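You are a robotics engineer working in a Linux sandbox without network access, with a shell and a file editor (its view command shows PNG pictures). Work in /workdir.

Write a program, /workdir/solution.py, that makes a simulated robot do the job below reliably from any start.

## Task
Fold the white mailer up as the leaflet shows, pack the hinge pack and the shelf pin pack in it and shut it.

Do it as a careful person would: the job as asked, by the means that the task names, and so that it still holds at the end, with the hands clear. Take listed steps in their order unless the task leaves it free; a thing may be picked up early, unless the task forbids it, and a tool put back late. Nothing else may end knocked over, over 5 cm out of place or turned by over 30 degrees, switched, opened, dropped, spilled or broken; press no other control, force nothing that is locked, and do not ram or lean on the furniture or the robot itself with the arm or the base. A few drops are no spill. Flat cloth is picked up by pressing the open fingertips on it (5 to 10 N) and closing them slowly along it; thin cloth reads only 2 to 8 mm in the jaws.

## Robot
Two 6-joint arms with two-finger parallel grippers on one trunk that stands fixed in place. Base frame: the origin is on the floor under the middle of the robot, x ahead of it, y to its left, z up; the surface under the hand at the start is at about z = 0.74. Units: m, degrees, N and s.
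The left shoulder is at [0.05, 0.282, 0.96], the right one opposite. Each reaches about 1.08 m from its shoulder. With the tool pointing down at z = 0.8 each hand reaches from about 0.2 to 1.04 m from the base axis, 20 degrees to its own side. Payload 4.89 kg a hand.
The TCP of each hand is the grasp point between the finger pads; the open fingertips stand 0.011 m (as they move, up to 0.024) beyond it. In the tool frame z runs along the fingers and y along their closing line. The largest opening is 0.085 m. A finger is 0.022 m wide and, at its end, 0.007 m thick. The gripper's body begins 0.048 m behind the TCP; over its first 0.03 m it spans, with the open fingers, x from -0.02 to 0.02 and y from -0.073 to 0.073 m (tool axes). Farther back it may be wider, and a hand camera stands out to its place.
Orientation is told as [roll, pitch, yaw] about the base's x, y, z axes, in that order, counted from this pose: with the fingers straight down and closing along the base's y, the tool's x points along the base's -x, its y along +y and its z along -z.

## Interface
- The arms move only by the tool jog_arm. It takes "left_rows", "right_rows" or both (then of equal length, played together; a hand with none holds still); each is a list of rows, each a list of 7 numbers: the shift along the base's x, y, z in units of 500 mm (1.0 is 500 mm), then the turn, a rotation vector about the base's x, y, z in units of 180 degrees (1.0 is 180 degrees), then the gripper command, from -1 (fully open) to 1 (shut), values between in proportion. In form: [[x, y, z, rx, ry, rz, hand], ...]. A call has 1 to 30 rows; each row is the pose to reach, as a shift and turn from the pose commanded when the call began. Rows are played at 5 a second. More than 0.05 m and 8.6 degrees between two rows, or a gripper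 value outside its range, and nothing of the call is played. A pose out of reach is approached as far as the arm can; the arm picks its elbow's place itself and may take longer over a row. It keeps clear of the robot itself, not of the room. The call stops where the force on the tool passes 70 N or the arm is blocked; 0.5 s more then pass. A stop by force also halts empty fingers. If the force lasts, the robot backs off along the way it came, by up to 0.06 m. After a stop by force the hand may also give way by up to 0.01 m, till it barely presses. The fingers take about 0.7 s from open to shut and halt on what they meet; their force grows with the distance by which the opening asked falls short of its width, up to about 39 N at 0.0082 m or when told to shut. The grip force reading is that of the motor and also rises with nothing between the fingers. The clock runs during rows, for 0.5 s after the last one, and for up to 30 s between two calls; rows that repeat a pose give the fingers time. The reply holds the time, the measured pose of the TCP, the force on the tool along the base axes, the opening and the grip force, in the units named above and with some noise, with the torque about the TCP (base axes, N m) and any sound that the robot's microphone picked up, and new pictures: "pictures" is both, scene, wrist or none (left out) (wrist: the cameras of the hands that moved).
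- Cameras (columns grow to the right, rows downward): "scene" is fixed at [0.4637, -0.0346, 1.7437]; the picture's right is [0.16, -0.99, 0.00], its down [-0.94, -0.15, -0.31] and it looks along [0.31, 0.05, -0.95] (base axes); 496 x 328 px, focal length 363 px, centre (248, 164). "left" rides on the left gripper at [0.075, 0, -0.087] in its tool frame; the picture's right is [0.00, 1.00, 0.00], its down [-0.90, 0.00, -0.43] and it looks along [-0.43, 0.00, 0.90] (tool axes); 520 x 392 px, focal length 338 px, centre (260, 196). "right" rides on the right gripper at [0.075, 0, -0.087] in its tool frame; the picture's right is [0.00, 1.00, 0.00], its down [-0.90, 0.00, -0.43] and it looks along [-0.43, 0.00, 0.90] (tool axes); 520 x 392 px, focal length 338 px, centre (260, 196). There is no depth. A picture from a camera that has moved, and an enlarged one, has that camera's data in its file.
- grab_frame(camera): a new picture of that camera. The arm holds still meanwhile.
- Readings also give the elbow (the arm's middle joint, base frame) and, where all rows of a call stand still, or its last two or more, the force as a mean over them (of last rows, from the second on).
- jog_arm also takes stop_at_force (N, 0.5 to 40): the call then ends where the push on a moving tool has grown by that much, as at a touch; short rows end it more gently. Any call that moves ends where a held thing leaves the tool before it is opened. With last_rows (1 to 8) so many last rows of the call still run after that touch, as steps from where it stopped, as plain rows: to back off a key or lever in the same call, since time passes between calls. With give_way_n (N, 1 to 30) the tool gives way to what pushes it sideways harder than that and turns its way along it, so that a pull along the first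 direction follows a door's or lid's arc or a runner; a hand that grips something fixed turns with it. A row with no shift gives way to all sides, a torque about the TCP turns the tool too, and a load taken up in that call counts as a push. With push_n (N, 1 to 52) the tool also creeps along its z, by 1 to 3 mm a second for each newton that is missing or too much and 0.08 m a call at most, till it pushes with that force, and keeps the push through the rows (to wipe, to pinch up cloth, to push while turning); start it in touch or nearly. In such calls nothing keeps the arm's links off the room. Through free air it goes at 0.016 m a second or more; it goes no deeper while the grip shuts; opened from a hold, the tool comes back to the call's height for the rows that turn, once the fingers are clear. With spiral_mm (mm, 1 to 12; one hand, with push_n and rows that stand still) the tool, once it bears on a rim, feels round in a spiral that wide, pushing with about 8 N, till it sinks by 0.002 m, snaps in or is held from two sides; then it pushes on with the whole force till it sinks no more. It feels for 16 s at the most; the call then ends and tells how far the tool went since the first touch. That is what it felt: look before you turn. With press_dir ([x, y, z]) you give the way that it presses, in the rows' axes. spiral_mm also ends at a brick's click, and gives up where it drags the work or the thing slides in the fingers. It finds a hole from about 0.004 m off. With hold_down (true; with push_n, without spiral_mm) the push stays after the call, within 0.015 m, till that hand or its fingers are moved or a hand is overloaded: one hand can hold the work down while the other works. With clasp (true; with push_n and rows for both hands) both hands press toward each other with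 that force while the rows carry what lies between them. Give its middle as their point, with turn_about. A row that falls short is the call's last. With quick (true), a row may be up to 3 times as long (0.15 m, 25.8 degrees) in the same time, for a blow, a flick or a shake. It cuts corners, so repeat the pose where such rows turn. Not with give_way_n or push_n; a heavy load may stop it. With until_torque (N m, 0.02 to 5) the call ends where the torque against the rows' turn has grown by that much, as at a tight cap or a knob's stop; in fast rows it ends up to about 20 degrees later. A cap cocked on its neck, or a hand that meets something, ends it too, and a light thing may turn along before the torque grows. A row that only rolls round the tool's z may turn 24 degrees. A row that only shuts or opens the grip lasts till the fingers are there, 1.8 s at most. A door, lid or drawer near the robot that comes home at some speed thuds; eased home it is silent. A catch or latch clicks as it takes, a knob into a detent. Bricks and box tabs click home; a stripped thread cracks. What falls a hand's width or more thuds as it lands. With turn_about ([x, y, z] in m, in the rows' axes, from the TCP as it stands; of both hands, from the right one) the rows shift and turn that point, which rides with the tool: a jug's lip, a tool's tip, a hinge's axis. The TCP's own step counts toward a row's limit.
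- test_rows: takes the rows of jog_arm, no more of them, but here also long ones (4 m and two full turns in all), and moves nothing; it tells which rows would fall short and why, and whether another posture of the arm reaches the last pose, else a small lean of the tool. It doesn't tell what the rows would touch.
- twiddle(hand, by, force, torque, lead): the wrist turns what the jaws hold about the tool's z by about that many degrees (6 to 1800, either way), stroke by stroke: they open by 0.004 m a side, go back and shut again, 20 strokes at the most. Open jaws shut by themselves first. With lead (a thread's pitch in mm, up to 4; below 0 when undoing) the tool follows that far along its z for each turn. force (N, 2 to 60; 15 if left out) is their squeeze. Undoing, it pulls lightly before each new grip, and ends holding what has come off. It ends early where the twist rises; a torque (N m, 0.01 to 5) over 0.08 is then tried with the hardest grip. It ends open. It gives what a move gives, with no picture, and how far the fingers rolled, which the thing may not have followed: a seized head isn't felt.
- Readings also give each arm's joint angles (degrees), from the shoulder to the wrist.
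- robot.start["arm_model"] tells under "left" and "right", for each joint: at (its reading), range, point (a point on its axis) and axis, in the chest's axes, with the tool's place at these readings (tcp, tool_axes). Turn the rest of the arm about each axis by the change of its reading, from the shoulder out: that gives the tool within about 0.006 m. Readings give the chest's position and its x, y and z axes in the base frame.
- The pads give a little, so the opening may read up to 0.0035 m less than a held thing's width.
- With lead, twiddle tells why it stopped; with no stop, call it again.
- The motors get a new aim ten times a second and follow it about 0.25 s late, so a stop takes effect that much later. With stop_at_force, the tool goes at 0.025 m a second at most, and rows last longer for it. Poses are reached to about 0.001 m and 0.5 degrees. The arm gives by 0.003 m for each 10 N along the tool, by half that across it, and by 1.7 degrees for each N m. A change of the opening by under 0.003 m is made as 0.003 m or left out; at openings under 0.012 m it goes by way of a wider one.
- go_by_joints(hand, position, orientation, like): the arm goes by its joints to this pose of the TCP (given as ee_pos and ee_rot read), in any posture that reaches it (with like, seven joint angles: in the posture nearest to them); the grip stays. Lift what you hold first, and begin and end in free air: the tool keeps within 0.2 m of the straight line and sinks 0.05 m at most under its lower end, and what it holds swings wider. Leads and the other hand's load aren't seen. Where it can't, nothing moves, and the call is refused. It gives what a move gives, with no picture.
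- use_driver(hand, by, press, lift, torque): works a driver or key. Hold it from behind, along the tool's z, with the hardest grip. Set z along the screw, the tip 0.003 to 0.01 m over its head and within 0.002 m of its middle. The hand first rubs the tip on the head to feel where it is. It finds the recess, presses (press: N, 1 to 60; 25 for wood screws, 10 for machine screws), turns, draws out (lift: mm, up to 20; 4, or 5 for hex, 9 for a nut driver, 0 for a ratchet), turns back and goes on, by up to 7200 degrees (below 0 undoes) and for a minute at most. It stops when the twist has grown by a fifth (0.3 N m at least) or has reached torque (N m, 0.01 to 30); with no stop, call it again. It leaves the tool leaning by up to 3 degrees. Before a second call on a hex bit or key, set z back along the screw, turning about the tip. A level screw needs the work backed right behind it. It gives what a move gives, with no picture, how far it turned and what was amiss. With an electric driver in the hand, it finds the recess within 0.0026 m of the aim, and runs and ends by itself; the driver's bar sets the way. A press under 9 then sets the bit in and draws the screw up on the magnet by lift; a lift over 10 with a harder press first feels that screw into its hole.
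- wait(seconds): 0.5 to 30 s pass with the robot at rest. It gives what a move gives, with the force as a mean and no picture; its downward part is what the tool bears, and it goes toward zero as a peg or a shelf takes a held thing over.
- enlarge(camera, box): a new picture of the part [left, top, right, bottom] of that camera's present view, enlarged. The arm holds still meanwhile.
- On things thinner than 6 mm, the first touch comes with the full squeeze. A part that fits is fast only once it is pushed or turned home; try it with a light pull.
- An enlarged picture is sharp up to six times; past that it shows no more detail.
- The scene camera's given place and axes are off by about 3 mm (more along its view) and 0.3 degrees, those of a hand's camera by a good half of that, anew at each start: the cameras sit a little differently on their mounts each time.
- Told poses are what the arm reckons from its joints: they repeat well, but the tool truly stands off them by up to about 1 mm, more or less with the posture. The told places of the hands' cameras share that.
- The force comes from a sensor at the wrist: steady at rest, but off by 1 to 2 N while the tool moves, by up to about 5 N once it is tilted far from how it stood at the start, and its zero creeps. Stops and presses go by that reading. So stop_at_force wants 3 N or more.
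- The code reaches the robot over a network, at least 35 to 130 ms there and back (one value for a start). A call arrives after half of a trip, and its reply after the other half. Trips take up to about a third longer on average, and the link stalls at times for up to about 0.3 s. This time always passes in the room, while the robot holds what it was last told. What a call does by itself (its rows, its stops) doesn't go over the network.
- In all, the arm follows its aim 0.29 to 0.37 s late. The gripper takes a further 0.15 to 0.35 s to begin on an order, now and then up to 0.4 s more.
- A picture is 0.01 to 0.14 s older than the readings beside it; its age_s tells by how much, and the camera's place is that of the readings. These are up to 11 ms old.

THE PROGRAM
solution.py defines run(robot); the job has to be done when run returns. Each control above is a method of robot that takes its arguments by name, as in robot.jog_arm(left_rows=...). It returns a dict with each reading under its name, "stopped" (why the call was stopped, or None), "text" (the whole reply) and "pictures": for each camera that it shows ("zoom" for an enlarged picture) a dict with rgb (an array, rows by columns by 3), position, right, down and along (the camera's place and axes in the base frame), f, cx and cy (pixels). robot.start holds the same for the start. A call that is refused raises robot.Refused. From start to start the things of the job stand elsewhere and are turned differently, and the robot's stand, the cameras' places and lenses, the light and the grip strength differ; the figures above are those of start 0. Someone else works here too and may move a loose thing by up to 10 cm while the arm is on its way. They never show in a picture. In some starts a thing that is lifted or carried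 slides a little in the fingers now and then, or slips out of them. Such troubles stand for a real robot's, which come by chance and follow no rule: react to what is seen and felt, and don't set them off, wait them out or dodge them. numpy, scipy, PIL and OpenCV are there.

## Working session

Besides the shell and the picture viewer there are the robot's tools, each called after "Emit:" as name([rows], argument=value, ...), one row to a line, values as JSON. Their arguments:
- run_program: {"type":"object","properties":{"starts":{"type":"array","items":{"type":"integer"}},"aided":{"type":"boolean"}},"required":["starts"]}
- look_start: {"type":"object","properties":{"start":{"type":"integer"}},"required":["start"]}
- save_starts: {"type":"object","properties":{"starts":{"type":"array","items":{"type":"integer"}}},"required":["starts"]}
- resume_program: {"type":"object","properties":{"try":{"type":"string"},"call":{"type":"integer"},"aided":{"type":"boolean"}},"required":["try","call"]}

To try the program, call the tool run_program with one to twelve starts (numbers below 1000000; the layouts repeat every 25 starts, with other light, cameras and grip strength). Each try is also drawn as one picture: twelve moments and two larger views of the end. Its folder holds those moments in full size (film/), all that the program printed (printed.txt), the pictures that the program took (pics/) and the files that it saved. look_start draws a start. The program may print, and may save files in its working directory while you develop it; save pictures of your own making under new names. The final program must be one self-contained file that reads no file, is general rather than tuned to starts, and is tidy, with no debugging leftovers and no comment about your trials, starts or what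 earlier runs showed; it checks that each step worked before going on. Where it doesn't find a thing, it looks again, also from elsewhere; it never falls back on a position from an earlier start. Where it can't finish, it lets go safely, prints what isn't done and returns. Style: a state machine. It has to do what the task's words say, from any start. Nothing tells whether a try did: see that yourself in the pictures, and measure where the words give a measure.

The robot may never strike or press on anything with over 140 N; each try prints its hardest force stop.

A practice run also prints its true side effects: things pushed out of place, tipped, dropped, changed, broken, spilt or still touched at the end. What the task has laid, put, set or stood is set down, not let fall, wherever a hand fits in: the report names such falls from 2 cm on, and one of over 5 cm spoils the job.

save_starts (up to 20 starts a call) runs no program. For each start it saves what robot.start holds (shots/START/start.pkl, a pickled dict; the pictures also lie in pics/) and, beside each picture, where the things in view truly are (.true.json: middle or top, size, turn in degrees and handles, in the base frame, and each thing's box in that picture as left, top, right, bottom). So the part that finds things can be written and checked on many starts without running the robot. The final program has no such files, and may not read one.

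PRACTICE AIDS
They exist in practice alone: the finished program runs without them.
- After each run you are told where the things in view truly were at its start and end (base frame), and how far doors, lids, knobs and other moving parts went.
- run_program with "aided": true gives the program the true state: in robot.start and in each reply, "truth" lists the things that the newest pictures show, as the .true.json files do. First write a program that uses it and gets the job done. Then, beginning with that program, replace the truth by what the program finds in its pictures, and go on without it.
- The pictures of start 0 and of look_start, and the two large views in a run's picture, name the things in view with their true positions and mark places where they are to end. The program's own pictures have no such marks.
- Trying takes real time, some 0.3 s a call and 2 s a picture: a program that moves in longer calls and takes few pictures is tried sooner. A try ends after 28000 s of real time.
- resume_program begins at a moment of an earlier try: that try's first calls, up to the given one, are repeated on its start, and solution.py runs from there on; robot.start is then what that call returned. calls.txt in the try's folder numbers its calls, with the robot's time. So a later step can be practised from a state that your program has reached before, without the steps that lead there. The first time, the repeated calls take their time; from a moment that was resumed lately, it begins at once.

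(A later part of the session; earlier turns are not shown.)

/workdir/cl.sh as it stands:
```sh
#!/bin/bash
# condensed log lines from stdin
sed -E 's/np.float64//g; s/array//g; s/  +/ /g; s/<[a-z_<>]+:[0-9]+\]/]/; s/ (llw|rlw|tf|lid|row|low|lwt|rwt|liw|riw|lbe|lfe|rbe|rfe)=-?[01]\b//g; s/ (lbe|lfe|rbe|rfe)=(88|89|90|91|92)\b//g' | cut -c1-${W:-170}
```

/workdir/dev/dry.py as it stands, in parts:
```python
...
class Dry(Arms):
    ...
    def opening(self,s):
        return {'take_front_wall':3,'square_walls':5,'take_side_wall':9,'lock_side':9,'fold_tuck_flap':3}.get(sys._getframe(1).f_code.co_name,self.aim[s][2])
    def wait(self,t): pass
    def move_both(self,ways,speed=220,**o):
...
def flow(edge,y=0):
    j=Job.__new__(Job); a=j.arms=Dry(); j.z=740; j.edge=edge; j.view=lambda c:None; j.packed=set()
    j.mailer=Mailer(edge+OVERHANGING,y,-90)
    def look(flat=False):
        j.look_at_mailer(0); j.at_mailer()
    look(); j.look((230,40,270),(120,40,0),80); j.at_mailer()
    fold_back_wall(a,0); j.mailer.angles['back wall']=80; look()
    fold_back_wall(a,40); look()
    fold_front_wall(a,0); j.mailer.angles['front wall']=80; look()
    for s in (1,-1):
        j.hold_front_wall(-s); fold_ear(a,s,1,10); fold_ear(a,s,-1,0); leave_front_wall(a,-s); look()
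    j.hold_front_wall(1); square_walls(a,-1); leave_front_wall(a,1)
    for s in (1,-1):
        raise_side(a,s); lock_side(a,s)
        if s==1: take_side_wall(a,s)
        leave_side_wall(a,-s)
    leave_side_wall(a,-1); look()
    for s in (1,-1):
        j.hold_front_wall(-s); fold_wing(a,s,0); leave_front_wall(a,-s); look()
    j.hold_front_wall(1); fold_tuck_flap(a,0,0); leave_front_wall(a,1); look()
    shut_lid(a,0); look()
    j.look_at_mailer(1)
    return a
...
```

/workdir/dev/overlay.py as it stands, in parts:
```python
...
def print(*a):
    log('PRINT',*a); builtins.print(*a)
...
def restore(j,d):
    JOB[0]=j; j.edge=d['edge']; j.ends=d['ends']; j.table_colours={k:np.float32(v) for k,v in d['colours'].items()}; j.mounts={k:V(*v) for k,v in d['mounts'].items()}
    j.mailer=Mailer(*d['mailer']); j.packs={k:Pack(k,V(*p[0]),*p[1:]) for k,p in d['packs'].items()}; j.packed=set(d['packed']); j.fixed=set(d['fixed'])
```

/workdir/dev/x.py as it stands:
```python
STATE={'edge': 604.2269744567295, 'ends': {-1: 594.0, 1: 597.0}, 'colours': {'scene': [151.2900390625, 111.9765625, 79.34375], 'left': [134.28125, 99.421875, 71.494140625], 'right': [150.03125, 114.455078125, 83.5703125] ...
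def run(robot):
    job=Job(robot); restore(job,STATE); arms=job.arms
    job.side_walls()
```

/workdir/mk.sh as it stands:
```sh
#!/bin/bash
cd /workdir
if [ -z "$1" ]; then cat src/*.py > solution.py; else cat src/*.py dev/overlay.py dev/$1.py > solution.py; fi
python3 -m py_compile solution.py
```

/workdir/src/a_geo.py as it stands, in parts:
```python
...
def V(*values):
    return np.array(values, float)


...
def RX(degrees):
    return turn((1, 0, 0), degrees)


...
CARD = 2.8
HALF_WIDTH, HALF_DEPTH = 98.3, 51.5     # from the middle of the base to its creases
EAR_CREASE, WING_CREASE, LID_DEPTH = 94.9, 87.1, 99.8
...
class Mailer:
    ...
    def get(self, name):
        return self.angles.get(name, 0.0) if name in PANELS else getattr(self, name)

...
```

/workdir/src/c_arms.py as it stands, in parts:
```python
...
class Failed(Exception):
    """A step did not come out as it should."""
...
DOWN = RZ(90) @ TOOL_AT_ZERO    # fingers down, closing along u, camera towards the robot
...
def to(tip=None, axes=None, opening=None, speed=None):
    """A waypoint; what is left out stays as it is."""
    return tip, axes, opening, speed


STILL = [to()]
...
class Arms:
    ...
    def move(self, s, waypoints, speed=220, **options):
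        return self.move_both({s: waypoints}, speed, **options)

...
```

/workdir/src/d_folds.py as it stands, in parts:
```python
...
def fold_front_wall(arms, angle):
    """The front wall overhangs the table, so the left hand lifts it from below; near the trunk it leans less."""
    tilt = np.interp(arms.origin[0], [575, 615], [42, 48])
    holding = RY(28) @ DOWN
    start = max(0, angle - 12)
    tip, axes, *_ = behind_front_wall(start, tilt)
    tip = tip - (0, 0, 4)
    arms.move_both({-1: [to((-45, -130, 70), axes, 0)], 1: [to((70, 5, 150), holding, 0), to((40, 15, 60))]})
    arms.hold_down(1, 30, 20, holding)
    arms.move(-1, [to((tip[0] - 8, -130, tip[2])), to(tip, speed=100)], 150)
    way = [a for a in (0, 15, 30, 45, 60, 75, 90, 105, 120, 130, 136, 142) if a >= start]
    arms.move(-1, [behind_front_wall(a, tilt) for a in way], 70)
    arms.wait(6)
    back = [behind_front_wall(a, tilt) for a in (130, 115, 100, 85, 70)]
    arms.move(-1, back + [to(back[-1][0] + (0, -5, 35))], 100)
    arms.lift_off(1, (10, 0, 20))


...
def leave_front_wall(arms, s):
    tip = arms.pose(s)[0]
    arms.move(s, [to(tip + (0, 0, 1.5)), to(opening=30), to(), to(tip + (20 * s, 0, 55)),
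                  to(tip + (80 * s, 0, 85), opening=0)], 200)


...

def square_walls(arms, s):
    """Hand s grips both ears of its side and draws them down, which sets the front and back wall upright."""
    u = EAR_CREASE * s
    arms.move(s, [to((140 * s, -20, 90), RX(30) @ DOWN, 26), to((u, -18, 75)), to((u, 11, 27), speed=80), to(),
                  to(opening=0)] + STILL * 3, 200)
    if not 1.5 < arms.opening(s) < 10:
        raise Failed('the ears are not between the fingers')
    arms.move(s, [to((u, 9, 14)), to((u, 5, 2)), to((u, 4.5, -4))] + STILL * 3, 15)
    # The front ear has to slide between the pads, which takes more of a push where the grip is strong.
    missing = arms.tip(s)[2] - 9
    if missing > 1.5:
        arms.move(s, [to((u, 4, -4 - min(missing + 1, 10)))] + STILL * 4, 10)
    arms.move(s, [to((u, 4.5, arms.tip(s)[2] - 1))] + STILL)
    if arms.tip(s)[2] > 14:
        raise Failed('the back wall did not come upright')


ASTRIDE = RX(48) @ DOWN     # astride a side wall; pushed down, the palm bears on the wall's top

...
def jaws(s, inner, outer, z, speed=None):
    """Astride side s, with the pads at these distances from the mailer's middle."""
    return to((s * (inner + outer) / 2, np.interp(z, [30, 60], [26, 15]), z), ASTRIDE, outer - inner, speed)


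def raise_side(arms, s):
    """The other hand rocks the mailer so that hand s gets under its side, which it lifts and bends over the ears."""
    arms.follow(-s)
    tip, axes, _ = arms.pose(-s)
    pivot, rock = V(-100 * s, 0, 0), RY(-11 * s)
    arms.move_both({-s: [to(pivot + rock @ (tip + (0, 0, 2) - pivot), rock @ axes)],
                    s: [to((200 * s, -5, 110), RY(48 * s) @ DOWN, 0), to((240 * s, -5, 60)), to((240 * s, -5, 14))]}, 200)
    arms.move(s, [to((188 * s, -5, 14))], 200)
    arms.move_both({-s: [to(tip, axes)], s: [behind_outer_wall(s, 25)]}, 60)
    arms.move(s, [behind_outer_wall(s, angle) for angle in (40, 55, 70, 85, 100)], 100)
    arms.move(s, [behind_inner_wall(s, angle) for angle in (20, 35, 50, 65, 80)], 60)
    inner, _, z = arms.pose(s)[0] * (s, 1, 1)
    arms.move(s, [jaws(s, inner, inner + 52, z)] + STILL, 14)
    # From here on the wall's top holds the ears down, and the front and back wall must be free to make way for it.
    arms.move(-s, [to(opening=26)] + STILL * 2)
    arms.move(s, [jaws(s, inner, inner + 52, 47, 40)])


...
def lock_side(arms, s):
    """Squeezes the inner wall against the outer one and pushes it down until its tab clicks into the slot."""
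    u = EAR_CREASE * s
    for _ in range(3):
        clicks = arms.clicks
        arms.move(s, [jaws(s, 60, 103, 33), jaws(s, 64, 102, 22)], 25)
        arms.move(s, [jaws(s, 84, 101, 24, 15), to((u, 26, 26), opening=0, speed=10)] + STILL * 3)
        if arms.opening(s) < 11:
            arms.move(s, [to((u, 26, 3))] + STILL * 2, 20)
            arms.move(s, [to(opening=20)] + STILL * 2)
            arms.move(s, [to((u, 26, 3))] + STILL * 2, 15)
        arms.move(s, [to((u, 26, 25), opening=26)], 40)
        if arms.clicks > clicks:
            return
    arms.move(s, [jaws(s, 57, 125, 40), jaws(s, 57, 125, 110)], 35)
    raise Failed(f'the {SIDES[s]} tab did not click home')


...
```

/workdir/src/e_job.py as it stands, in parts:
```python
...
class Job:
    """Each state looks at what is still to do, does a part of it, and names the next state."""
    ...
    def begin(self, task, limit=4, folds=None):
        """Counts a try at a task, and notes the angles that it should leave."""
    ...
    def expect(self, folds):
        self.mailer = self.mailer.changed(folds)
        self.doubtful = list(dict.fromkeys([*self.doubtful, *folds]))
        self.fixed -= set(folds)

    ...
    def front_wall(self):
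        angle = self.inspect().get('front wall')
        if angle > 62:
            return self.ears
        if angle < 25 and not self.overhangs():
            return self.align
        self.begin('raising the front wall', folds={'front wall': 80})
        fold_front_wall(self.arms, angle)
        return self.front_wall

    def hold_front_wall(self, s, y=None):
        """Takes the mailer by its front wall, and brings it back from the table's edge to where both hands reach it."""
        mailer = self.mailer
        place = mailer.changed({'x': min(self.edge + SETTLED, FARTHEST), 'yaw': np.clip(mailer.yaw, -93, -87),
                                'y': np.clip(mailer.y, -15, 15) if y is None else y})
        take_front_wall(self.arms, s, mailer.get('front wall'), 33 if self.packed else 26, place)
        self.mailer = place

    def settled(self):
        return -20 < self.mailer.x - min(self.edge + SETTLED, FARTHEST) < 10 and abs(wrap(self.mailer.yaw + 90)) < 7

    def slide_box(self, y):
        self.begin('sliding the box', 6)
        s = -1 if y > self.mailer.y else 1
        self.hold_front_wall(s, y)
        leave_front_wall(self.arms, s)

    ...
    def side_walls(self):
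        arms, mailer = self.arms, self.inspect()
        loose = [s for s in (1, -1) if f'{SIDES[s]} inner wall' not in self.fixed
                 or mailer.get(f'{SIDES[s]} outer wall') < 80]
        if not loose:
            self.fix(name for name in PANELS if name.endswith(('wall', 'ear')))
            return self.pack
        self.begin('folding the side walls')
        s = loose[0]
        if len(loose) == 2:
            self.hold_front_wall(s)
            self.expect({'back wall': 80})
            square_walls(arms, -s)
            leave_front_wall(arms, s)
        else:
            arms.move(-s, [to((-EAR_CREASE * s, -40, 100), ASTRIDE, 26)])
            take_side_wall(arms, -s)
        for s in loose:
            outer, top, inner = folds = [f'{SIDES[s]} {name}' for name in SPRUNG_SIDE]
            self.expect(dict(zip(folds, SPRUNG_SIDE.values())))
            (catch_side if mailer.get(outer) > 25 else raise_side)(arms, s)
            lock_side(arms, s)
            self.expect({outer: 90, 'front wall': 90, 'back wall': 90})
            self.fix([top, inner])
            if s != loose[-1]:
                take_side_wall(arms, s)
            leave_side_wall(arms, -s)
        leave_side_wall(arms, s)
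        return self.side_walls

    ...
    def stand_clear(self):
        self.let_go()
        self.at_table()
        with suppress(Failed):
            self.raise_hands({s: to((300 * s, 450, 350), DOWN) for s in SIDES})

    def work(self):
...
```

```bash
cd /workdir && cat src/b_vision.py
```

```text
# ---------------------------------------------------------------- seeing

class View:
    """A picture with its camera's place; the pixels that show a gripper are marked as hidden."""

    def __init__(self, camera, picture, grippers=(), table_colour=None):
        self.camera = camera
        self.rgb = picture['rgb'].astype(np.float32)
        self.told_eye = 1000 * V(*picture['position'])
        self.told_axes = V(picture['right'], picture['down'], picture['along'])
        self.f, self.centre = picture['f'], V(picture['cx'], picture['cy']) - 0.5
        self.remount(np.zeros(6))
        self.hidden = np.zeros(self.rgb.shape[:2], np.float32)
        for corners in grippers:
            if ((corners - self.eye) @ self.axes[2]).max() > 25:
                cv2.fillConvexPoly(self.hidden, cv2.convexHull(self.project(corners).astype(np.int32)), 1)
        self.table_colour = self.measure_table_colour() if table_colour is None else table_colour
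        red, _, blue = self.table_colour
        # Nil on the table, in its shadows and on the card's brown cut edges; positive on white card.
        self.pale = cv2.GaussianBlur(self.rgb[..., 2] - blue / red * self.rgb[..., 0], (0, 0), 0.7)
        smooth = cv2.GaussianBlur(self.rgb, (0, 0), 1.0)
        self.white = np.clip(self.pale / (smooth[..., 0] + 25) * 9 - 0.6, 0, 1) * (smooth[..., 0] > 0.45 * red)
        self.white = self.white.astype(np.float32)
        self.full_step = max(12.0, 0.33 * (1 - blue / red) * red)

    def remount(self, error):
        """Corrects the camera's place by a shift (mm) and a turn (degrees) in its own axes."""
        self.eye = self.told_eye + error[:3] @ self.told_axes
        self.axes = Rotation.from_rotvec(np.radians(error[3:])).as_matrix() @ self.told_axes

    def project(self, points):
        d = (points - self.eye) @ self.axes.T
        return self.centre + self.f * d[..., :2] / np.maximum(d[..., 2:], 10)

    def rays(self, pixels):
        return np.concatenate([(pixels - self.centre) / self.f, np.ones_like(pixels[..., :1])], -1) @ self.axes

    def on_plane(self, pixels, z):
        rays = self.rays(pixels)
        return self.eye + rays * (z - self.eye[2]) / np.minimum(rays[..., 2:], -1e-3)

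    def sample(self, image, pixels, outside=0.0):
        grid = pixels.astype(np.float32).reshape(-1, pixels.shape[-2], 2)
        values = cv2.remap(image, grid, None, cv2.INTER_LINEAR, borderValue=(outside,) * 3)
        return values.reshape(pixels.shape[:-1] + image.shape[2:])

    def shows(self, pixels):
        return self.sample(self.hidden, pixels, 1.0) < 0.1

    def from_above(self, xs, ys, z):
        """The pixels under a grid of places on a level plane."""
        x, y = np.meshgrid(xs, ys, indexing='ij')
        return self.project(np.stack([x, y, np.full(x.shape, z)], -1))

    def measure_table_colour(self):
        """The colour of the warm-toned part of the surface in front of the robot."""
        pixels = self.from_above(np.arange(700, 1000, 6), np.arange(-420, 420, 6), TABLE_Z)
        colours = self.sample(self.rgb, pixels)[self.shows(pixels)] + 1
        if len(colours) < 200:
            colours = self.rgb.reshape(-1, 3) + 1
        colours = colours[colours[:, 0] > 0.4 * np.median(colours[:, 0])]
        warmth = np.log(colours[:, 0] / colours[:, 2])
        return np.median(colours[warmth > np.percentile(warmth, 85) - 0.15], 0)


class Rim:
    """The borders of the mailer's white faces that a view must show as a step from pale to not pale."""

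    def __init__(self, view, mailer):
        self.view = view
        axes, shifts = mailer.placed()
        eyes = np.einsum('kji,kj->ki', axes, view.eye - shifts)
        self.panel, self.normal = RIM_PANEL, RIM_NORMAL
        self.flat = np.c_[RIM_PLACE, CARD * (eyes[RIM_PANEL, 2] > CARD / 2)]
        pixels, across = self.project(mailer)
        gaze = eyes[RIM_PANEL] - self.flat
        distance = np.linalg.norm(gaze, axis=1)
        facing, on_cut = abs(gaze[:, 2]) / distance, (gaze * RIM_NORMAL).sum(1) / distance
        unhidden = self.depth(pixels, axes, eyes) > distance - 1
        free_behind = np.all([np.isinf(self.depth(pixels + k * across, axes, eyes)) for k in (3, 6)], 0)
        cut_shows = RIM_CUT & (on_cut * CARD * view.f / distance > 1.2)
        keep = (unhidden & (facing > 0.17) & (free_behind | cut_shows)
                & view.shows(pixels - 4 * across) & view.shows(pixels + 4 * across))
        self.panel, self.normal, self.flat = RIM_PANEL[keep], RIM_NORMAL[keep], self.flat[keep]
        self.outline = free_behind[keep]

    def depth(self, pixels, axes, eyes):
        """How far the nearest panel is along each pixel's ray."""
        rays = self.view.rays(pixels)
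        rays /= np.linalg.norm(rays, axis=1, keepdims=True)
        nearest = np.full(len(rays), np.inf)
        for panel, panel_axes, eye in zip(PANELS.values(), axes, eyes):
            local = rays @ panel_axes
            t = (CARD / 2 - eye[2]) / (local[:, 2] + 1e-9)
            hit = (t > 0) & inside(eye[:2] + local[:, :2] * t[:, None], panel[3])
            nearest[hit] = np.minimum(nearest[hit], t[hit])
        return nearest

    def points(self, placed, offset=0.0):
        axes, shifts = placed
        return np.einsum('kij,kj->ki', axes[self.panel], self.flat + offset) + shifts[self.panel]

    def project(self, mailer):
        """Each border point's pixel, and the direction in the picture that leads off its face."""
        placed = mailer.placed()
        pixels, along, out = (self.view.project(self.points(placed, offset))
                              for offset in (0.0, np.cross(self.normal, (0, 0, 1)), self.normal))
        across = (along - pixels)[:, ::-1] * (1, -1)
        across *= np.sign((across * (out - pixels)).sum(1, keepdims=True))
        return pixels, across / (np.linalg.norm(across, axis=1, keepdims=True) + 1e-9)

    def match(self, mailer, reach):
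        """The step next to each border point, within reach pixels: its pixel, direction and strength (0 to 1)."""
        pixels, across = self.project(mailer)
        if not len(pixels):
            return pixels, across, np.zeros(0)
        offsets = np.arange(-reach - 2, reach + 2.1, 0.5)
        lines = pixels[:, None] + offsets[:, None] * across[:, None]
        aside = across[:, None, ::-1] * (1, -1)
        profile = np.mean([self.view.sample(self.view.pale, lines + k * aside) for k in (-2, -1, 0, 1, 2)], 0)
        step = (profile[:, :-6] - profile[:, 6:]) / self.view.full_step * self.view.shows(lines[:, 3:-3])
        before, here, after, offsets = step[:, :-2], step[:, 1:-1], step[:, 2:], offsets[4:-4]
        peaks = np.where((here >= before) & (here > after), np.clip(here, 0, 1), 0)
        best = np.arange(len(step)), np.argmax(peaks * (1 - 0.5 * abs(offsets) / reach), 1)
        bend = np.minimum(before[best] - 2 * here[best] + after[best], -1e-6)
        shift = offsets[best[1]] + 0.5 * np.clip((before[best] - after[best]) / (2 * bend), -1, 1)
        return pixels + shift[:, None] * across, across, np.clip(peaks[best] * 2 - 0.3, 0, 1)


def agreement(views, mailer, reach=2):
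    """How many border points should show, and how many do."""
    strengths = np.concatenate([Rim(view, mailer).match(mailer, reach)[2] for view in views])
    return len(strengths), strengths.sum()


def fit_mailer(views, mailer, spreads, reaches=(12, 8, 4, 2), mounts=None):
    """Fits the numbers named in spreads, each held near its given value by its spread.

    With mounts (camera -> error), the errors of the cameras' places are fitted as well.
    """
    names, cameras = list(spreads), list(mounts or ())
    given = V(*map(mailer.get, names), *[0] * 6 * len(cameras))
    spread = V(*spreads.values(), *[1.5, 1.5, 2.5, 0.2, 0.2, 0.2] * len(cameras))

    def apply(values):
        for camera, error in zip(cameras, values[len(names):].reshape(-1, 6)):
            mounts[camera] = error
        for view in views:
            if view.camera in cameras:
                view.remount(mounts[view.camera])
        return mailer.changed(dict(zip(names, values)))

    def misses(values):
        placed = apply(values).placed()
        return np.concatenate([((rim.view.project(rim.points(placed)) - found) * across).sum(1)
                               for rim, (found, across, _) in zip(rims, matches)])

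    values = given.copy()
    for reach in np.repeat(reaches, 2):
        now = apply(values)
        rims = [Rim(view, now) for view in views]
        matches = [rim.match(now, reach) for rim in rims]
        strength = np.concatenate([match[2] for match in matches])
        first = misses(values)
        slopes = np.array([misses(values + step) - first for step in 0.01 * np.eye(len(values))]).T / 0.01
        change = np.zeros(len(values))
        for scale in reach * V(1, 0.6, 0.4, 0.3, 0.3):
            weight = 0.5 * strength / (1 + ((first + slopes @ change) / scale) ** 2) ** 2
            change = np.linalg.solve(slopes.T * weight @ slopes + np.diag(spread ** -2),
                                     (given - values) / spread ** 2 - slopes.T @ (weight * first))
        values += change
    return apply(values)


def search_mailer(views, mailer, span, yaw_span, step, count=4):
    """The places within span of the given one where the outline best parts white from not white."""
    shifts = np.stack(np.meshgrid(*[np.arange(-span, span + 1, step)] * 2, [0]), -1).reshape(-1, 3)
    yaws = np.arange(-yaw_span, yaw_span + 1, step / 2)
    scores = np.zeros((len(yaws), len(shifts)))
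    for view in views:
        rim = Rim(view, mailer)
        for sign in (-1, 1) if rim.outline.any() else ():
            points = rim.points(mailer.placed(), sign * step * rim.normal)[rim.outline][::2] - mailer.origin()
            white = np.where(view.hidden > 0, 0.5, view.white).astype(np.float32)
            for i, yaw in enumerate(yaws):
                pixels = view.project(mailer.origin() + shifts[:, None] + points @ RZ(yaw).T)
                scores[i] -= sign * view.sample(white, pixels, 0.5).sum(1)
    found = []
    for _ in range(count):
        i, j = np.unravel_index(np.argmax(scores), scores.shape)
        found.append(mailer.changed({'x': mailer.x + shifts[j, 0], 'y': mailer.y + shifts[j, 1],
                                     'yaw': wrap(mailer.yaw + yaws[i])}))
        scores[np.ix_(abs(wrap(yaws - yaws[i])) < 1.2 * step,
                      np.linalg.norm(shifts - shifts[j], axis=1) < 2.2 * step)] = -np.inf
    return found


def surplus(views, mailer, reach=2):
    """By how much the border points that show outweigh those that are missing."""
    expected, seen = agreement(views, mailer, reach)
    return seen - 0.6 * expected


def straight_steps(view, pixels, width):
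    """For each row of a grid of pixels, how strong a change of colour runs along all of it."""
    tone = np.log(view.sample(view.rgb, pixels) + 6)
    tone = np.dstack([tone[..., 1], 2 * (tone[..., 1] - tone[..., 0]), tone[..., 1] - tone[..., 2]])
    known = view.shows(pixels) & (view.sample(view.white, pixels) < 0.9)
    steps = np.zeros(len(pixels))
    for row in range(width, len(pixels) - width):
        usable = known[row - width:row + width + 1].all(0)
        if usable.sum() > 0.2 * len(usable):
            change = tone[row + 1:row + width + 1, usable].mean(0) - tone[row - width:row, usable].mean(0)
            steps[row] = np.linalg.norm(np.median(change, 0))
    return steps


def find_table_edge(view, z, nearest=420, farthest=800):
    """The x of the table top's near edge, or None."""
    xs = np.arange(nearest, farthest, 1.0)
    steps = straight_steps(view, view.from_above(xs, np.arange(-480, 480, 4.0), z), 8)
    row = np.argmax(steps)
    near = slice(max(row - 4, 0), row + 5)
    return np.average(xs[near], weights=steps[near] ** 4) if steps[row] > 0.12 else None


def find_table_end(view, z, edge, s):
    """How far the table top is seen to reach to the side s."""
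    ys = np.arange(300, 700, 3.0)
    pixels = view.from_above(np.arange(edge + 20, edge + 300, 4.0), -s * ys, z).swapaxes(0, 1)
    ends = (straight_steps(view, pixels, 3) > 0.12) | (view.shows(pixels).mean(1) < 0.2)
    return ys[np.argmax(ends)] if ends.any() else ys[-1]


class Pack:
    """A pack lying on a level surface; size is its length, width and height as it lies."""

    def __init__(self, name, size, x, y, yaw, z):
        self.name, self.size, self.yaw = name, size, yaw
        self.foot = V(x, y, z)

    def corners(self):
        unit = V(*[(a, b, c) for a in (-0.5, 0.5) for b in (-0.5, 0.5) for c in (0, 1)])
        return self.foot + unit * self.size @ RZ(self.yaw).T


def find_spots(view, z, wanted, count=6):
    """The wanted places on the table that look most like a small thing lying there."""
    xs, ys = np.arange(400, 1200, 4.0), np.arange(-700, 700, 4.0)
    pixels = view.from_above(xs, ys, z + 12)
    tone = np.log((view.sample(view.rgb, pixels) + 10) / (view.table_colour + 10))
    tone = np.uint8(np.clip(128 + 60 * np.dstack([tone[..., 1], 2 * (tone[..., 0] - tone[..., 2])]), 0, 255))
    around = np.dstack([cv2.medianBlur(np.ascontiguousarray(tone[..., k]), 41) for k in (0, 1)])
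    contrast = np.minimum(np.linalg.norm(tone.astype(float) - around, axis=2), 30) * view.shows(pixels)
    x, y = np.meshgrid(xs, ys, indexing='ij')
    score = (cv2.GaussianBlur(contrast, (0, 0), 3) - cv2.GaussianBlur(contrast, (0, 0), 12)) * wanted(x, y)
    spots = []
    for _ in range(count):
        best = np.unravel_index(np.argmax(score), score.shape)
        spots.append(V(x[best], y[best], z + 12))
        score[np.hypot(x - x[best], y - y[best]) < 55] = -np.inf
    return spots


def pack_colour(view, name):
    """How much of the pack's colour each pixel has (1 is just enough): orange for hinges, teal for shelf pins."""
    red, green, blue = np.log((cv2.GaussianBlur(view.rgb, (0, 0), 0.6) + 12) / (view.table_colour + 12)).transpose(2, 0, 1)
    if name == 'hinge pack':
        amount = (2 * red - green - blue) / 0.27 * (red > -1.2)
    else:
        amount = (green - red) / 0.36 * (blue - green < 0.5) * (green > -1.3)
    return amount * (view.hidden == 0)


def pack_patches(view, name, scale):
    """The pixels of each patch of the pack's colour, with the white label that it frames; scale is pixels to the mm."""
    amount = pack_colour(view, name)
    gap = 2 * int(3 * scale) + 3
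    count, patches = cv2.connectedComponents(cv2.dilate(np.uint8(amount > 1), np.ones((gap, gap), np.uint8)))
    _, labels, sizes, _ = cv2.connectedComponentsWithStats(np.uint8((view.white > 0.7) & (view.hidden == 0)))
    small = np.flatnonzero(sizes[:, cv2.CC_STAT_AREA] < 3000 * scale ** 2)
    for number in np.flatnonzero(np.bincount(patches[amount > 1.5], minlength=count) > 60 * scale ** 2):
        patch = patches == number
        framed = np.isin(labels, np.intersect1d(labels[patch], small))
        yield np.argwhere(patch & (amount > 1) | framed)[:, ::-1].astype(float)


def find_pack(view, name, z, wanted):
    """The pack, if its outline fits round a patch of its colour at a wanted place; else None."""
    size = PACKS[name]
    scale = view.f / np.linalg.norm(view.on_plane(view.centre * (1, 0.7), z) - view.eye)
    directions = V(*[cos_sin(angle) for angle in range(0, 360, 10)]).T
    best, least_miss = None, 4.0
    for pixels in pack_patches(view, name, scale):
        x, y, _ = view.on_plane((pixels.min(0) + pixels.max(0)) / 2, z + size[2] / 2)
        if not wanted(x, y):
            continue
        extent = np.sort(pixels @ directions, 0)[-2] + 0.5
        for lying, doubt in ((size, 0), (size[[0, 2, 1]], 1)):
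            def misses(place):
                return ((view.project(Pack(name, lying, *place, z).corners()) @ directions).max(0) - extent) / scale

            for yaw in (0, 60, 120):
                fit = least_squares(misses, (x, y, yaw), loss='soft_l1', max_nfev=25)
                miss = np.mean(abs(fit.fun)) + doubt
                if miss < least_miss:
                    best, least_miss = Pack(name, lying, *fit.x, z), miss
    return best


def area_in_box(view, name, mailer):
    """How many square mm of the pack's colour show through the mouth of the open box."""
    mouth = np.stack(np.meshgrid(np.arange(-84, 85, 2), np.arange(-44, 45, 2), [LID_CREASE[2]]), -1).reshape(-1, 3)
    tone = np.log(view.sample(view.rgb, view.project(mailer.origin() + mouth @ RZ(mailer.yaw).T)) + 12)
    red, green, blue = (tone - np.median(tone, 0)).T
    return 4 * np.sum(red - blue > 0.55 if name == 'hinge pack' else green - red > 0.22)


def recognise(views, mailer, doubtful, fixed):
    """The mailer as the views show it, or None. Doubtful creases may be at any angle; fixed ones are as given."""
    place = {'x': 15, 'y': 15, 'yaw': 5}
    folds = {name: 4 for name in mailer.angles if name not in fixed}

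    def refine(guess):
        guess = fit_mailer(views, guess, place, (12, 6))
        for name in doubtful:
            trials = [guess.changed({name: angle}) for angle in (guess.get(name), *range(0, 111, 5))]
            scores = V(*[surplus(views, trial, 3) for trial in trials])
            scores[0] += 4
            guess = trials[np.argmax(scores)]
        return fit_mailer(views, guess, {**place, **folds}, (6, 3, 2))

    def share(guess):
        expected, seen = agreement(views, guess)
        return seen / max(expected, 70)

    found = [refine(mailer)]
    if share(found[0]) < 0.9:
        found += map(refine, search_mailer(views, mailer, 40, 12, 8, 2))
    if max(map(share, found)) < 0.75:
        found += map(refine, search_mailer(views, mailer, 120, 40, 10))
    best = max(found, key=lambda guess: surplus(views, guess))
    return best if share(best) > 0.7 else None
```

```bash
cd /workdir && python3 - <<'E'
import re
p='src/d_folds.py'; t=open(p).read()
t=t.replace("""    # From here on the wall's top holds the ears down, and the front and back wall must be free to make way for it.
    arms.move(-s, [to(opening=26)] + STILL * 2)
    arms.move(s, [jaws(s, inner, inner + 52, 47, 40)])
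""","""    arms.move(s, [jaws(s, inner, inner + 52, 47)], 40)
""")
a=t.index("def square_walls"); b=t.index("ASTRIDE = ")
t=t[:a]+'''def on_back_ear(s, wall):
    leaned = RX(wall - 90)
    return to(V(0, HALF_DEPTH, CARD / 2) + leaned @ V(s * EAR_CREASE, -30, 18), leaned @ RX(22) @ DOWN)


def take_ears(arms, s, wall):
    """Hand s grips both ears of its side, while the other hand holds the back wall up by its ear.

    The wall is kept just short of upright, since the side wall's top has to fit between it and the front wall.
    """
    tip, axes, *_ = on_back_ear(-s, wall)
    u, shut = EAR_CREASE * s, [to(), to(opening=0)] + STILL * 3
    arms.move_both({-s: [to((-130 * s, -20, 110), axes, 26), to(tip + (0, -12, 50)), to(tip, speed=80)] + shut,
                    s: [to((140 * s, -30, 100), RX(30) @ DOWN, 26), to((u, -25, 80))]}, 200)
    if not 1.5 < arms.opening(-s) < 5.5:
        raise Failed('the back ear is not between the fingers')
    arms.move(-s, [on_back_ear(-s, angle) for angle in np.linspace(wall, 88.5, 4)] + STILL, 12)
    arms.move(s, [to((u, 9, 12))] + shut, 80)
    if not 1.5 < arms.opening(s) < 5.5:
        raise Failed('the ears are not between the fingers')
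    arms.move(-s, [to(opening=26), to(), to((-u, -10, 80)), to((-140 * s, -20, 110), opening=0)], 200)


'''+t[b:]
t=t.replace("""ASTRIDE = RX(48) @ DOWN     # astride a side wall; pushed down, the palm bears on the wall's top""","""ASTRIDE = RX(48) @ DOWN     # astride a side wall, leaning clear of the lid""")
t=t.replace("""            arms.move(s, [to(opening=20)] + STILL * 2)
            arms.move(s, [to((u, 26, 3))] + STILL * 2, 15)
        arms.move(s, [to((u, 26, 25), opening=26)], 40)
""","""        arms.move(s, [to(opening=20)] + STILL * 2)
        arms.move(s, [to((u, 26, 25), opening=26)], 40)
""")
t=t.replace("(0, 15, 30, 45, 60, 75, 90, 105, 120, 130, 136, 142)","(0, 15, 30, 45, 60, 75, 90, 105, 120, 135, 145, 152, 157)")
t=t.replace("for a in (130, 115, 100, 85, 70)]\n    arms.move(-1, back","for a in (145, 130, 115, 100, 85, 70)]\n    arms.move(-1, back")
open(p,'w').write(t)
p='src/e_job.py'; t=open(p).read()
t=t.replace("""            self.hold_front_wall(s)
            self.expect({'back wall': 80})
            square_walls(arms, -s)
            leave_front_wall(arms, s)
""","""            self.expect({'back wall': 80})
            take_ears(arms, -s, mailer.get('back wall'))
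""")
t=t.replace("""        self.begin('folding the side walls')
        s = loose[0]
""","""        if abs(mailer.y) > 30 or not self.settled():
            self.slide_box(0)
            return self.side_walls
        self.begin('folding the side walls')
        s = loose[0]
""")
t=t.replace("if angle > 62:\n            return self.ears","if angle > 78:\n            return self.ears").replace("folds={'front wall': 80}","folds={'front wall': 88}")
open(p,'w').write(t)
p='dev/dry.py'; t=open(p).read()
t=t.replace("'square_walls':5","'take_ears':3").replace("j.hold_front_wall(1); square_walls(a,-1); leave_front_wall(a,1)","take_ears(a,-1,68)")
open(p,'w').write(t)
E
python3 dev/dry.py; grep -n "def lock_side" -A16 src/d_folds.py; cat runs/046_start14/state111.txt | head -c 900
```

```text
edge 700 0
  fold_back_wall:19 right D=799 Dmin=628 sing=34 j7=69 at [110. 228.  11.]
  fold_back_wall:22 right D=806 Dmin=806 sing=35 j7=5 at [ 70. 228.  11.]
  fold_back_wall:29 right D=802 Dmin=587 sing=35 j7=8 at [ 70. 225.  27.]
  fold_back_wall:26 right D=795 Dmin=662 sing=36 j7=20 at [200. 214. 220.]
  shut_lid:255 right D=800 Dmin=623 sing=39 j7=150 at [30. 80. 30.]
  shut_lid:264 right D=800 Dmin=623 sing=39 j7=149 at [30. 80. 30.]
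edge 700 25
  fold_back_wall:19 right D=803 Dmin=630 sing=34 j7=68 at [110. 228.  11.]
  fold_back_wall:22 right D=812 Dmin=812 sing=36 j7=2 at [ 70. 228.  11.]
  fold_back_wall:29 right D=808 Dmin=597 sing=36 j7=6 at [ 70. 225.  27.]
  fold_back_wall:26 right D=798 Dmin=669 sing=36 j7=17 at [ 70. 214.  69.]
  fold_back_wall:29 right D=794 Dmin=597 sing=39 j7=6 at [ 70. 203.  89.]
  shut_lid:255 right D=803 Dmin=626 sing=39 j7=151 at [30. 80. 30.]
  shut_lid:264 right D=803 Dmin=626 sing=39 j7=151 at [30. 80. 30.]
edge 700 -25
  fold_back_wall:19 right D=796 Dmin=627 sing=34 j7=71 at [110. 228.  11.]
  fold_back_wall:22 right D=802 Dmin=802 sing=35 j7=7 at [ 70. 228.  11.]
  fold_back_wall:29 right D=798 Dmin=579 sing=35 j7=11 at [ 70. 225.  27.]
  fold_back_wall:26 right D=796 Dmin=656 sing=36 j7=23 at [200. 214. 220.]
  shut_lid:255 right D=798 Dmin=620 sing=40 j7=148 at [30. 80. 30.]
  shut_lid:264 right D=798 Dmin=620 sing=40 j7=148 at [30. 80. 30.]
edge 500 0
168:def lock_side(arms, s):
169-    """Squeezes the inner wall against the outer one and pushes it down until its tab clicks into the slot."""
170-    u = EAR_CREASE * s
171-    for _ in range(3):
172-        clicks = arms.clicks
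173-        arms.move(s, [jaws(s, 60, 103, 33), jaws(s, 64, 102, 22)], 25)
174-        arms.move(s, [jaws(s, 84, 101, 24, 15), to((u, 26, 26), opening=0, speed=10)] + STILL * 3)
175-        if arms.opening(s) < 11:
176-            arms.move(s, [to((u, 26, 3))] + STILL * 2, 20)
177-        arms.move(s, [to(opening=20)] + STILL * 2)
178-        arms.move(s, [to((u, 26, 25), opening=26)], 40)
179-        if arms.clicks > clicks:
180-            return
181-    arms.move(s, [jaws(s, 57, 125, 40), jaws(s, 57, 125, 110)], 35)
182-    raise Failed(f'the {SIDES[s]} tab did not click home')
183-
184-
{'edge': 604.2269744567295, 'ends': {-1: 594.0, 1: 597.0}, 'colours': {'scene': [151.2900390625, 111.9765625, 79.34375], 'left': [134.28125, 99.421875, 71.494140625], 'right': [150.03125, 114.455078125, 83.5703125]}, 'mounts': {'left': [-0.3936694285108398, 0.2220954846904422, 1.2075553799142422, -0.09866810977247047, 0.053077954066245756, 0.002137747277113731], 'right': [0.48849629938962996, -0.7010796306336983, -0.14294811847084624, -0.15769026273813663, -0.14512154267923427, -0.09929808141893645]}, 'mailer': (666.9431915428897, 3.183969630874825, -88.74281128742447, 740.0, {'back wall': 78.91436324398005, 'lid': 1.2377021065249394}), 'packs': {'hinge pack': ([70.0, 40.0, 18.0], 712.5218591283984, 385.6176497584699, -0.32407420139142673, 740.0), 'shelf pin pack': ([60.0, 36.0, 18.0], 710.2093796444365, -386.55906892543044, -0.041704989123307036, 740.0)}, 'packed': [], 'fixed': []}
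```

```bash
cd /workdir && cat > dev/x1.py <<'E'
def run(robot):
    job=Job(robot); restore(job,STATE); arms=job.arms
    job.survey=getattr(job,FIRST)
    if LAST: setattr(job,LAST,None)
    try: job.work()
    except GivenUp as e: print('GIVEN UP',e); job.stand_clear()
E
cat > xs.sh <<'E'
#!/bin/bash
# xs.sh statefile first last
cd /workdir; (echo "STATE=$(cat $1)"; echo "FIRST='$2'; LAST='$3'"; cat dev/x1.py) > dev/x.py; ./mk.sh x
E
chmod +x xs.sh; ./xs.sh runs/046_start14/state111.txt front_wall pack
```

```text
(no output)
```

Emit:
resume_program(try="046_start14", call=111, aided=true)

```text
start 14: the program ran to its end; ended at 382 s after 81 calls; force stops 1, the hardest at 70 N; side effects: none; picture: runs/052_start14/film.png
truly, at the start (base frame, m): white mailer middle [0.871, 0.059, 0.741], turned 116.0 degrees; hinge pack middle [0.863, 0.273, 0.749], turned 118.0 degrees; white mailer inside top [0.868, 0.057, 0.743], turned 116.0 degrees; shelf pin pack middle [0.832, -0.308, 0.749], turned 62.0 degrees; white mailer right inner wall middle [0.79, 0.223, 0.741], turned to 0.0 degrees (shut 90.0, open 0.0); white mailer right wall top middle [0.802, 0.197, 0.741], turned to -0.0 degrees (shut 90.0, open 0.0); white mailer right back ear middle [0.751, 0.13, 0.741], turned to 0.0 degrees (shut 90.0, open 0.0); white mailer right outer wall middle [0.816, 0.171, 0.741], turned to -0.0 degrees (shut 90.0, open 0.0); white mailer tuck flap middle [0.668, -0.042, 0.741], turned to -0.0 degrees (shut 90.0, open 0.0); white mailer right lid wing middle [0.685, 0.085, 0.741], turned to 0.0 degrees (shut 90.0, open 0.0); white mailer right front ear middle [0.888, 0.198, 0.741], turned to -0.0 degrees (shut 90.0, open 0.0); white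 mailer left lid wing middle [0.779, -0.105, 0.741], turned to 0.0 degrees (shut 90.0, open 0.0); white mailer lid middle [0.733, -0.01, 0.741], turned to -0.0 degrees (shut 90.0, open 0.0); white mailer back wall middle [0.801, 0.024, 0.741], turned to -0.0 degrees (shut 90.0, open 0.0)
truly, at the end (base frame, m): white mailer middle [0.705, 0.001, 0.741], turned -91.0 degrees; hinge pack middle [0.711, 0.385, 0.749], turned 180.0 degrees; white mailer inside top [0.709, 0.001, 0.743], turned -91.0 degrees; shelf pin pack middle [0.708, -0.385, 0.749], turned 0.0 degrees; white mailer tuck flap middle [0.76, 0.0, 0.917], turned to -0.9 degrees (shut 90.0, open 0.0); white mailer right lid wing middle [0.756, -0.106, 0.845], turned to 0.4 degrees (shut 90.0, open 0.0); white mailer lid middle [0.758, 0.0, 0.844], turned to 0.2 degrees (shut 90.0, open 0.0); white mailer right wall top middle [0.704, -0.094, 0.795], turned to 84.1 degrees (shut 90.0, open 0.0); white mailer right inner wall middle [0.704, -0.09, 0.77], turned to 95.1 degrees (shut 90.0, open 0.0); white mailer right outer wall middle [0.703, -0.097, 0.768], turned to 89.5 degrees (shut 90.0, open 0.0); white mailer left lid wing middle [0.76, 0.106, 0.845], turned to 0.7 degrees (shut 90.0, open 0.0); white mailer left wall top middle [0.707, 0.096, 0.795], turned to 87.1 degrees (shut 90.0, open 0.0); white mailer front wall middle [0.653, 0.002, 0.768], turned to 89.0 degrees (shut 90.0, open 0.0); white mailer left front ear middle [0.677, 0.097, 0.767], turned to 89.4 degrees (shut 90.0, open 0.0); white mailer back wall middle [0.757, 0.0, 0.768], turned to 89.0 degrees (shut 90.0, open 0.0); white mailer left inner wall middle [0.707, 0.092, 0.769], turned to 92.1 degrees (shut 90.0, open 0.0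)
truly, parts that move: white mailer right inner wall turns from 90 (shut) to 0 (open) degrees: 0 at the start, -0.1 to 110.2 on the way, 95.1 at the end; white mailer right wall top turns from 90 (shut) to 0 (open) degrees: -0 at the start, -0.1 to 95.3 on the way, 84.1 at the end; white mailer right back ear turns from 90 (shut) to 0 (open) degrees: 0 at the start, -6.3 to 159.8 on the way, 89.4 at the end; white mailer right outer wall turns from 90 (shut) to 0 (open) degrees: -0 at the start, -0.1 to 90.5 on the way, 89.5 at the end; white mailer tuck flap turns from 90 (shut) to 0 (open) degrees: -0 at the start, -4.9 to 0.3 on the way, -0.9 at the end; white mailer right lid wing turns from 90 (shut) to 0 (open) degrees: 0 at the start, 0 to 1.3 on the way, 0.4 at the end; white mailer right front ear turns from 90 (shut) to 0 (open) degrees: -0 at the start, -25.5 to 162.4 on the way, 89.4 at the end; white mailer left lid wing turns from 90 (shut) to 0 (open) degrees: 0 at the start, 0 to 0.9 on the way, 0.7 at the end
```

```bash
cd /workdir && cat runs/052_start14/log.txt | W=210 ./cl.sh | grep -v "fold_ear\|raise_hands"
```

```text
LOOK [1, 2] 0.98/486 err [-0.2 0.2 0.2] guess [-0.1 0.2 0.3] 
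BEGIN raising the front wall call 3
[4 195s fold_front_wall:758] l:-45.0,-130.3,70.0 F 0.7,-0.4,-1.9 w0.0 r:40.1,14.5,60.4 F -0.5,0.6,1.2 w0.0 | bw=79 fw=1 @0,0,1 y-89
[5 197s hold_down:697] r:29.8,19.3,9.4 F -0.1,0.3,1.3 w0.0 | bw=76 fw=1 @0,0,1 y-89
[6 198s hold_down:698] r:29.9,19.3,3.6 F 0.4,-4.9,20.5 w0.0 | bw=75 fw=1 @0,0,1 y-89
[7 200s fold_front_wall:760] l:-26.4,-91.6,-26.2 F -1.0,-6.7,-3.3 w0.0 r:30.5,21.4,3.4 F 1.8,0.6,20.3 w0.0 | bw=75 fw=5 @0,2,1 y-90
[8 205s fold_front_wall:762] l:-25.2,-18.2,31.0 F -0.2,-8.5,9.0 w0.0 r:30.1,22.4,3.6 F 0.6,3.4,21.9 w0.0 | bw=74 fw=143 lfe=-17 rfe=-17 @-1,6,1 y-91
[9 211s fold_front_wall:763] l:-25.4,-16.8,29.8 F 0.8,-5.1,6.3 w0.0 r:30.1,22.5,3.5 F -0.0,3.8,22.0 w0.0 | bw=74 fw=145 lfe=-25 rfe=-25 @-1,6,1 y-91
[10 214s fold_front_wall:765] l:-26.1,-83.0,69.0 F 1.2,0.7,-1.6 w0.0 r:30.1,22.5,3.5 F 0.4,3.1,22.4 w0.0 | bw=74 fw=85 lfe=-11 rfe=-11 @-1,6,1 y-91
[11 215s lift_off:703] r:39.7,19.3,11.8 F -0.7,0.7,0.4 w0.0 | bw=74 fw=85 lfe=-11 rfe=-11 @1,4,1 y-91
LOOK [3, 4] 0.87/535 err [ 0.6 -0.2 0.2] guess [-4.2 1.2 2.2] fw=84/85/-11/-11 
BEGIN folding the right ears in call 14
[15 224s take_front_wall:773] l:-45.0,-56.0,70.4 F -0.2,-0.1,-0.8 w32.4 r:170.8,-19.9,150.5 F -0.7,0.6,1.1 w0.0 | bw=74 fw=85 lfe=-11 rfe=-11 @-0,-1,1 y-91
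[16 226s take_front_wall:774] l:-30.2,-54.0,26.1 F 0.2,0.4,-0.1 w32.4 | bw=74 fw=85 lfe=-11 rfe=-11 @-0,-1,1 y-91
[17 229s take_front_wall:777] l:-30.0,-52.0,26.1 F -1.8,-0.2,3.7 w2.7 | bw=73 fw=90 lfe=-11 rfe=-11 @-0,-1,2 y-91
[18 230s take_front_wall:781] l:-30.1,-50.8,26.1 F -0.8,0.3,4.1 w2.7 r:170.0,-19.9,150.8 F -0.6,1.1,0.7 w0.0 | bw=73 fw=90 lfe=-11 rfe=-11 @-0,1,2 y-91
[27 255s leave_front_wall:786] l:-109.7,-51.9,109.7 F 0.4,0.6,-1.0 w0.0 | lfe=-11 @-0,-0,1 y-91
LOOK [5, 6] 0.92/536 err [ 0.3 0.2 -0. ] guess [ 0.2 -0.2 0.2]/90/91/-11 
BEGIN folding the left ears in call 30
[31 263s take_front_wall:773] l:-170.3,-19.7,150.3 F -0.3,0.3,-0.3 w0.0 r:45.8,-55.5,70.2 F -0.3,0.7,0.7 w32.4 | bw=68 fw=85 lfe=-11 @0,-0,1 y-91
[32 266s take_front_wall:774] r:30.0,-53.8,26.3 F -0.3,0.3,1.0 w32.4 | bw=68 fw=85 lfe=-11 @0,-0,1 y-91
[33 268s take_front_wall:777] r:30.4,-51.8,26.7 F -0.0,0.5,1.4 w2.7 | bw=68 fw=90 lfe=-11 @1,-0,2 y-91
[34 270s take_front_wall:781] l:-170.3,-19.7,150.4 F -0.1,0.2,-0.6 w0.0 r:30.4,-51.6,26.5 F 0.2,1.0,3.3 w2.7 | bw=68 fw=90 lfe=-11 @1,-0,2 y-91
[43 294s leave_front_wall:786] r:109.5,-51.8,110.3 F -0.5,0.6,1.1 w0.0 | @1,-0,1 y-91
LOOK [7, 8] 0.96/543 err [ 0.8 0.3 -0.1] guess [ 0.2 1.2 -0. ]/91/91 
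BEGIN folding the side walls call 46
[47 305s take_ears:819] l:-94.8,-24.8,79.8 F 0.4,0.3,-1.5 w25.9 r:95.1,29.6,29.0 F -0.1,-0.2,0.8 w2.7 | bw=68 fw=85 @-1,-1,2 y-91
[48 308s take_ears:823] r:94.8,21.8,20.8 F -1.0,-0.3,1.0 w2.7 | bw=87 fw=85 @-1,0,2 y-92
[49 311s take_ears:824] l:-94.7,9.1,11.7 F -0.2,-0.3,-1.4 w2.7 | @-1,0,2 y-92
[50 315s take_ears:827] r:140.6,-19.8,110.7 F -0.6,-0.5,0.3 w0.0 | bw=87 fw=85 @0,1,2 y-91
[51 318s raise_side:857] l:-97.5,8.8,15.2 F 0.5,0.0,-1.5 w2.7 r:240.1,-4.8,14.7 F -0.8,1.6,1.2 w0.0 | bw=87 fw=85 low=8 lwt=2 @-3,1,23 y-91 tilt11
[52 319s raise_side:859] r:188.6,-5.0,15.0 F 2.2,1.1,1.5 w0.0 | bw=87 fw=85 low=8 lwt=2 @-4,1,23 y-91 tilt11
[53 320s raise_side:860] l:-94.9,9.3,12.7 F 0.2,0.1,-1.0 w2.7 r:187.8,-4.6,27.8 F -0.1,1.0,0.0 w0.0 | bw=87 fw=85 riw=8 row=18 rwt=9 @0,1,4 y-91 tilt1
[54 323s raise_side:861] r:89.9,-4.9,93.1 F 1.4,0.1,0.7 w0.0 | riw=9 row=90 rwt=10 @-1,1,3 y-91
[55 325s raise_side:862] r:58.3,15.0,73.1 F 0.1,-1.1,1.6 w0.0 | riw=11 row=90 rwt=69 @-1,1,2 y-91
[56 328s raise_side:864] r:84.8,14.5,72.7 F -1.3,-1.2,1.5 w52.9 | riw=9 row=86 rwt=77 @-1,1,2 y-91
[57 330s raise_side:865] r:84.4,19.2,48.4 F -0.6,-1.8,2.9 w52.9 | riw=26 row=87 rwt=90 @-1,1,2 y-91
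[58 332s lock_side:879] r:83.3,26.0,25.3 F -0.9,-1.2,5.7 w37.5 | rfe=93 riw=50 row=90 rwt=95 @0,2,2 y-91
[59 334s lock_side:880] r:95.0,26.6,26.4 F -0.8,-1.2,-0.2 w9.2 | riw=110 row=90 rwt=70 @0,2,2 y-91
[60 337s lock_side:882] r:94.5,26.4,23.8 F 3.7,-3.9,38.9 w9.7 | riw=100 row=90 rwt=80 @-1,2,2 y-91 HEARD click
[61 339s lock_side:883] r:94.9,26.3,24.0 F -1.1,-0.5,1.0 w20.0 | riw=98 row=90 rwt=81 @0,1,2 y-91
[62 342s lock_side:884] r:95.0,25.5,25.3 F -0.8,-0.4,0.4 w27.3 | riw=94 row=89 rwt=85 @0,1,2 y-91
[63 344s take_side_wall:892] r:95.0,15.4,25.8 F -0.2,0.6,-0.1 w9.7 | riw=95 row=90 rwt=85 @-1,1,2 y-91
[64 347s leave_side_wall:900] l:-155.4,-21.1,106.9 F 1.1,-0.1,-1.7 w0.0 | bw=87 fw=88 riw=95 row=90 rwt=85 @-1,0,2 y-91
[65 350s raise_side:857] l:-240.1,-4.6,14.5 F -0.3,0.9,-1.2 w0.0 r:100.2,15.1,27.7 F -0.8,-0.3,-0.2 w9.7 | bw=88 fw=88 riw=96 row=90 rwt=85 @2,0,22 y-91 tilt11
[66 351s raise_side:859] l:-189.0,-4.3,14.1 F -3.1,-0.2,-0.4 w0.0 | bw=88 fw=88 lwt=2 riw=96 row=90 rwt=85 @3,0,21 y-91 tilt10
[67 352s raise_side:860] l:-186.9,-4.7,27.0 F -1.2,-0.4,-1.6 w0.0 r:95.3,15.2,25.9 F 0.0,-0.6,0.1 w9.7 | bw=88 fw=88 liw=8 low=18 lwt=9 riw=95 row=90 rwt=85 @-1,0,4 y-91 tilt1
[68 355s raise_side:861] l:-89.2,-4.7,93.8 F -1.8,0.1,-1.3 w0.0 | liw=9 low=90 lwt=11 riw=95 row=90 rwt=85 @0,0,4 y-91 tilt1
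[69 358s raise_side:862] l:-57.6,15.2,72.4 F 0.4,-0.6,0.1 w0.0 | liw=10 low=90 lwt=70 riw=96 row=90 rwt=85 @0,0,2 y-91
[70 360s raise_side:864] l:-83.3,15.2,72.2 F 1.8,-1.0,-0.4 w52.1 | liw=9 low=87 lwt=76 riw=96 row=90 rwt=85 @0,0,2 y-91
[71 362s raise_side:865] l:-84.3,19.8,47.8 F 1.2,-1.3,0.8 w51.6 | liw=23 low=87 lwt=93 riw=96 row=90 rwt=85 @0,0,2 y-91
[72 364s lock_side:879] l:-83.2,26.3,24.5 F -1.2,-1.9,3.7 w38.3 | liw=46 low=89 lwt=98 riw=96 row=90 rwt=85 @0,1,2 y-91
[73 366s lock_side:880] l:-94.7,26.5,25.9 F -0.7,-0.4,-2.4 w9.2 | liw=109 low=90 lwt=71 riw=96 row=90 rwt=85 @0,1,2 y-91
[74 369s lock_side:882] l:-94.4,26.9,23.9 F -2.8,-4.4,38.6 w9.7 | liw=102 low=90 lwt=78 riw=96 row=90 rwt=85 @0,0,2 y-91
[75 372s lock_side:883] l:-94.9,27.0,24.2 F 1.3,-0.8,-1.7 w20.0 | liw=100 low=90 lwt=79 riw=96 row=90 rwt=85 @0,0,2 y-91
[76 373s lock_side:884] l:-94.4,26.2,24.9 F 1.3,-0.8,-2.6 w25.9 | liw=92 low=90 lwt=87 riw=96 row=90 rwt=85 @0,0,2 y-91 HEARD click
[77 377s leave_side_wall:900] r:154.9,-15.1,120.4 F -0.7,-0.1,0.4 w0.0 | bw=89 fw=89 liw=92 low=90 lwt=87 rwt=84 @0,0,1 y-91
[78 379s leave_side_wall:900] l:-154.5,-4.4,120.5 F 1.5,-0.6,-1.3 w0.0 | liw=92 low=90 lwt=87 riw=95 row=90 rwt=84 @0,0,1 y-91
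LOOK [9, 10] 0.90/561 err [-0.8 0.1 0.1] guess [-0.2 0.3 -0.1] bw=88/88 fw=90/89 row=88/90 rwt=90/84 riw=90/95 low=88/88 
```

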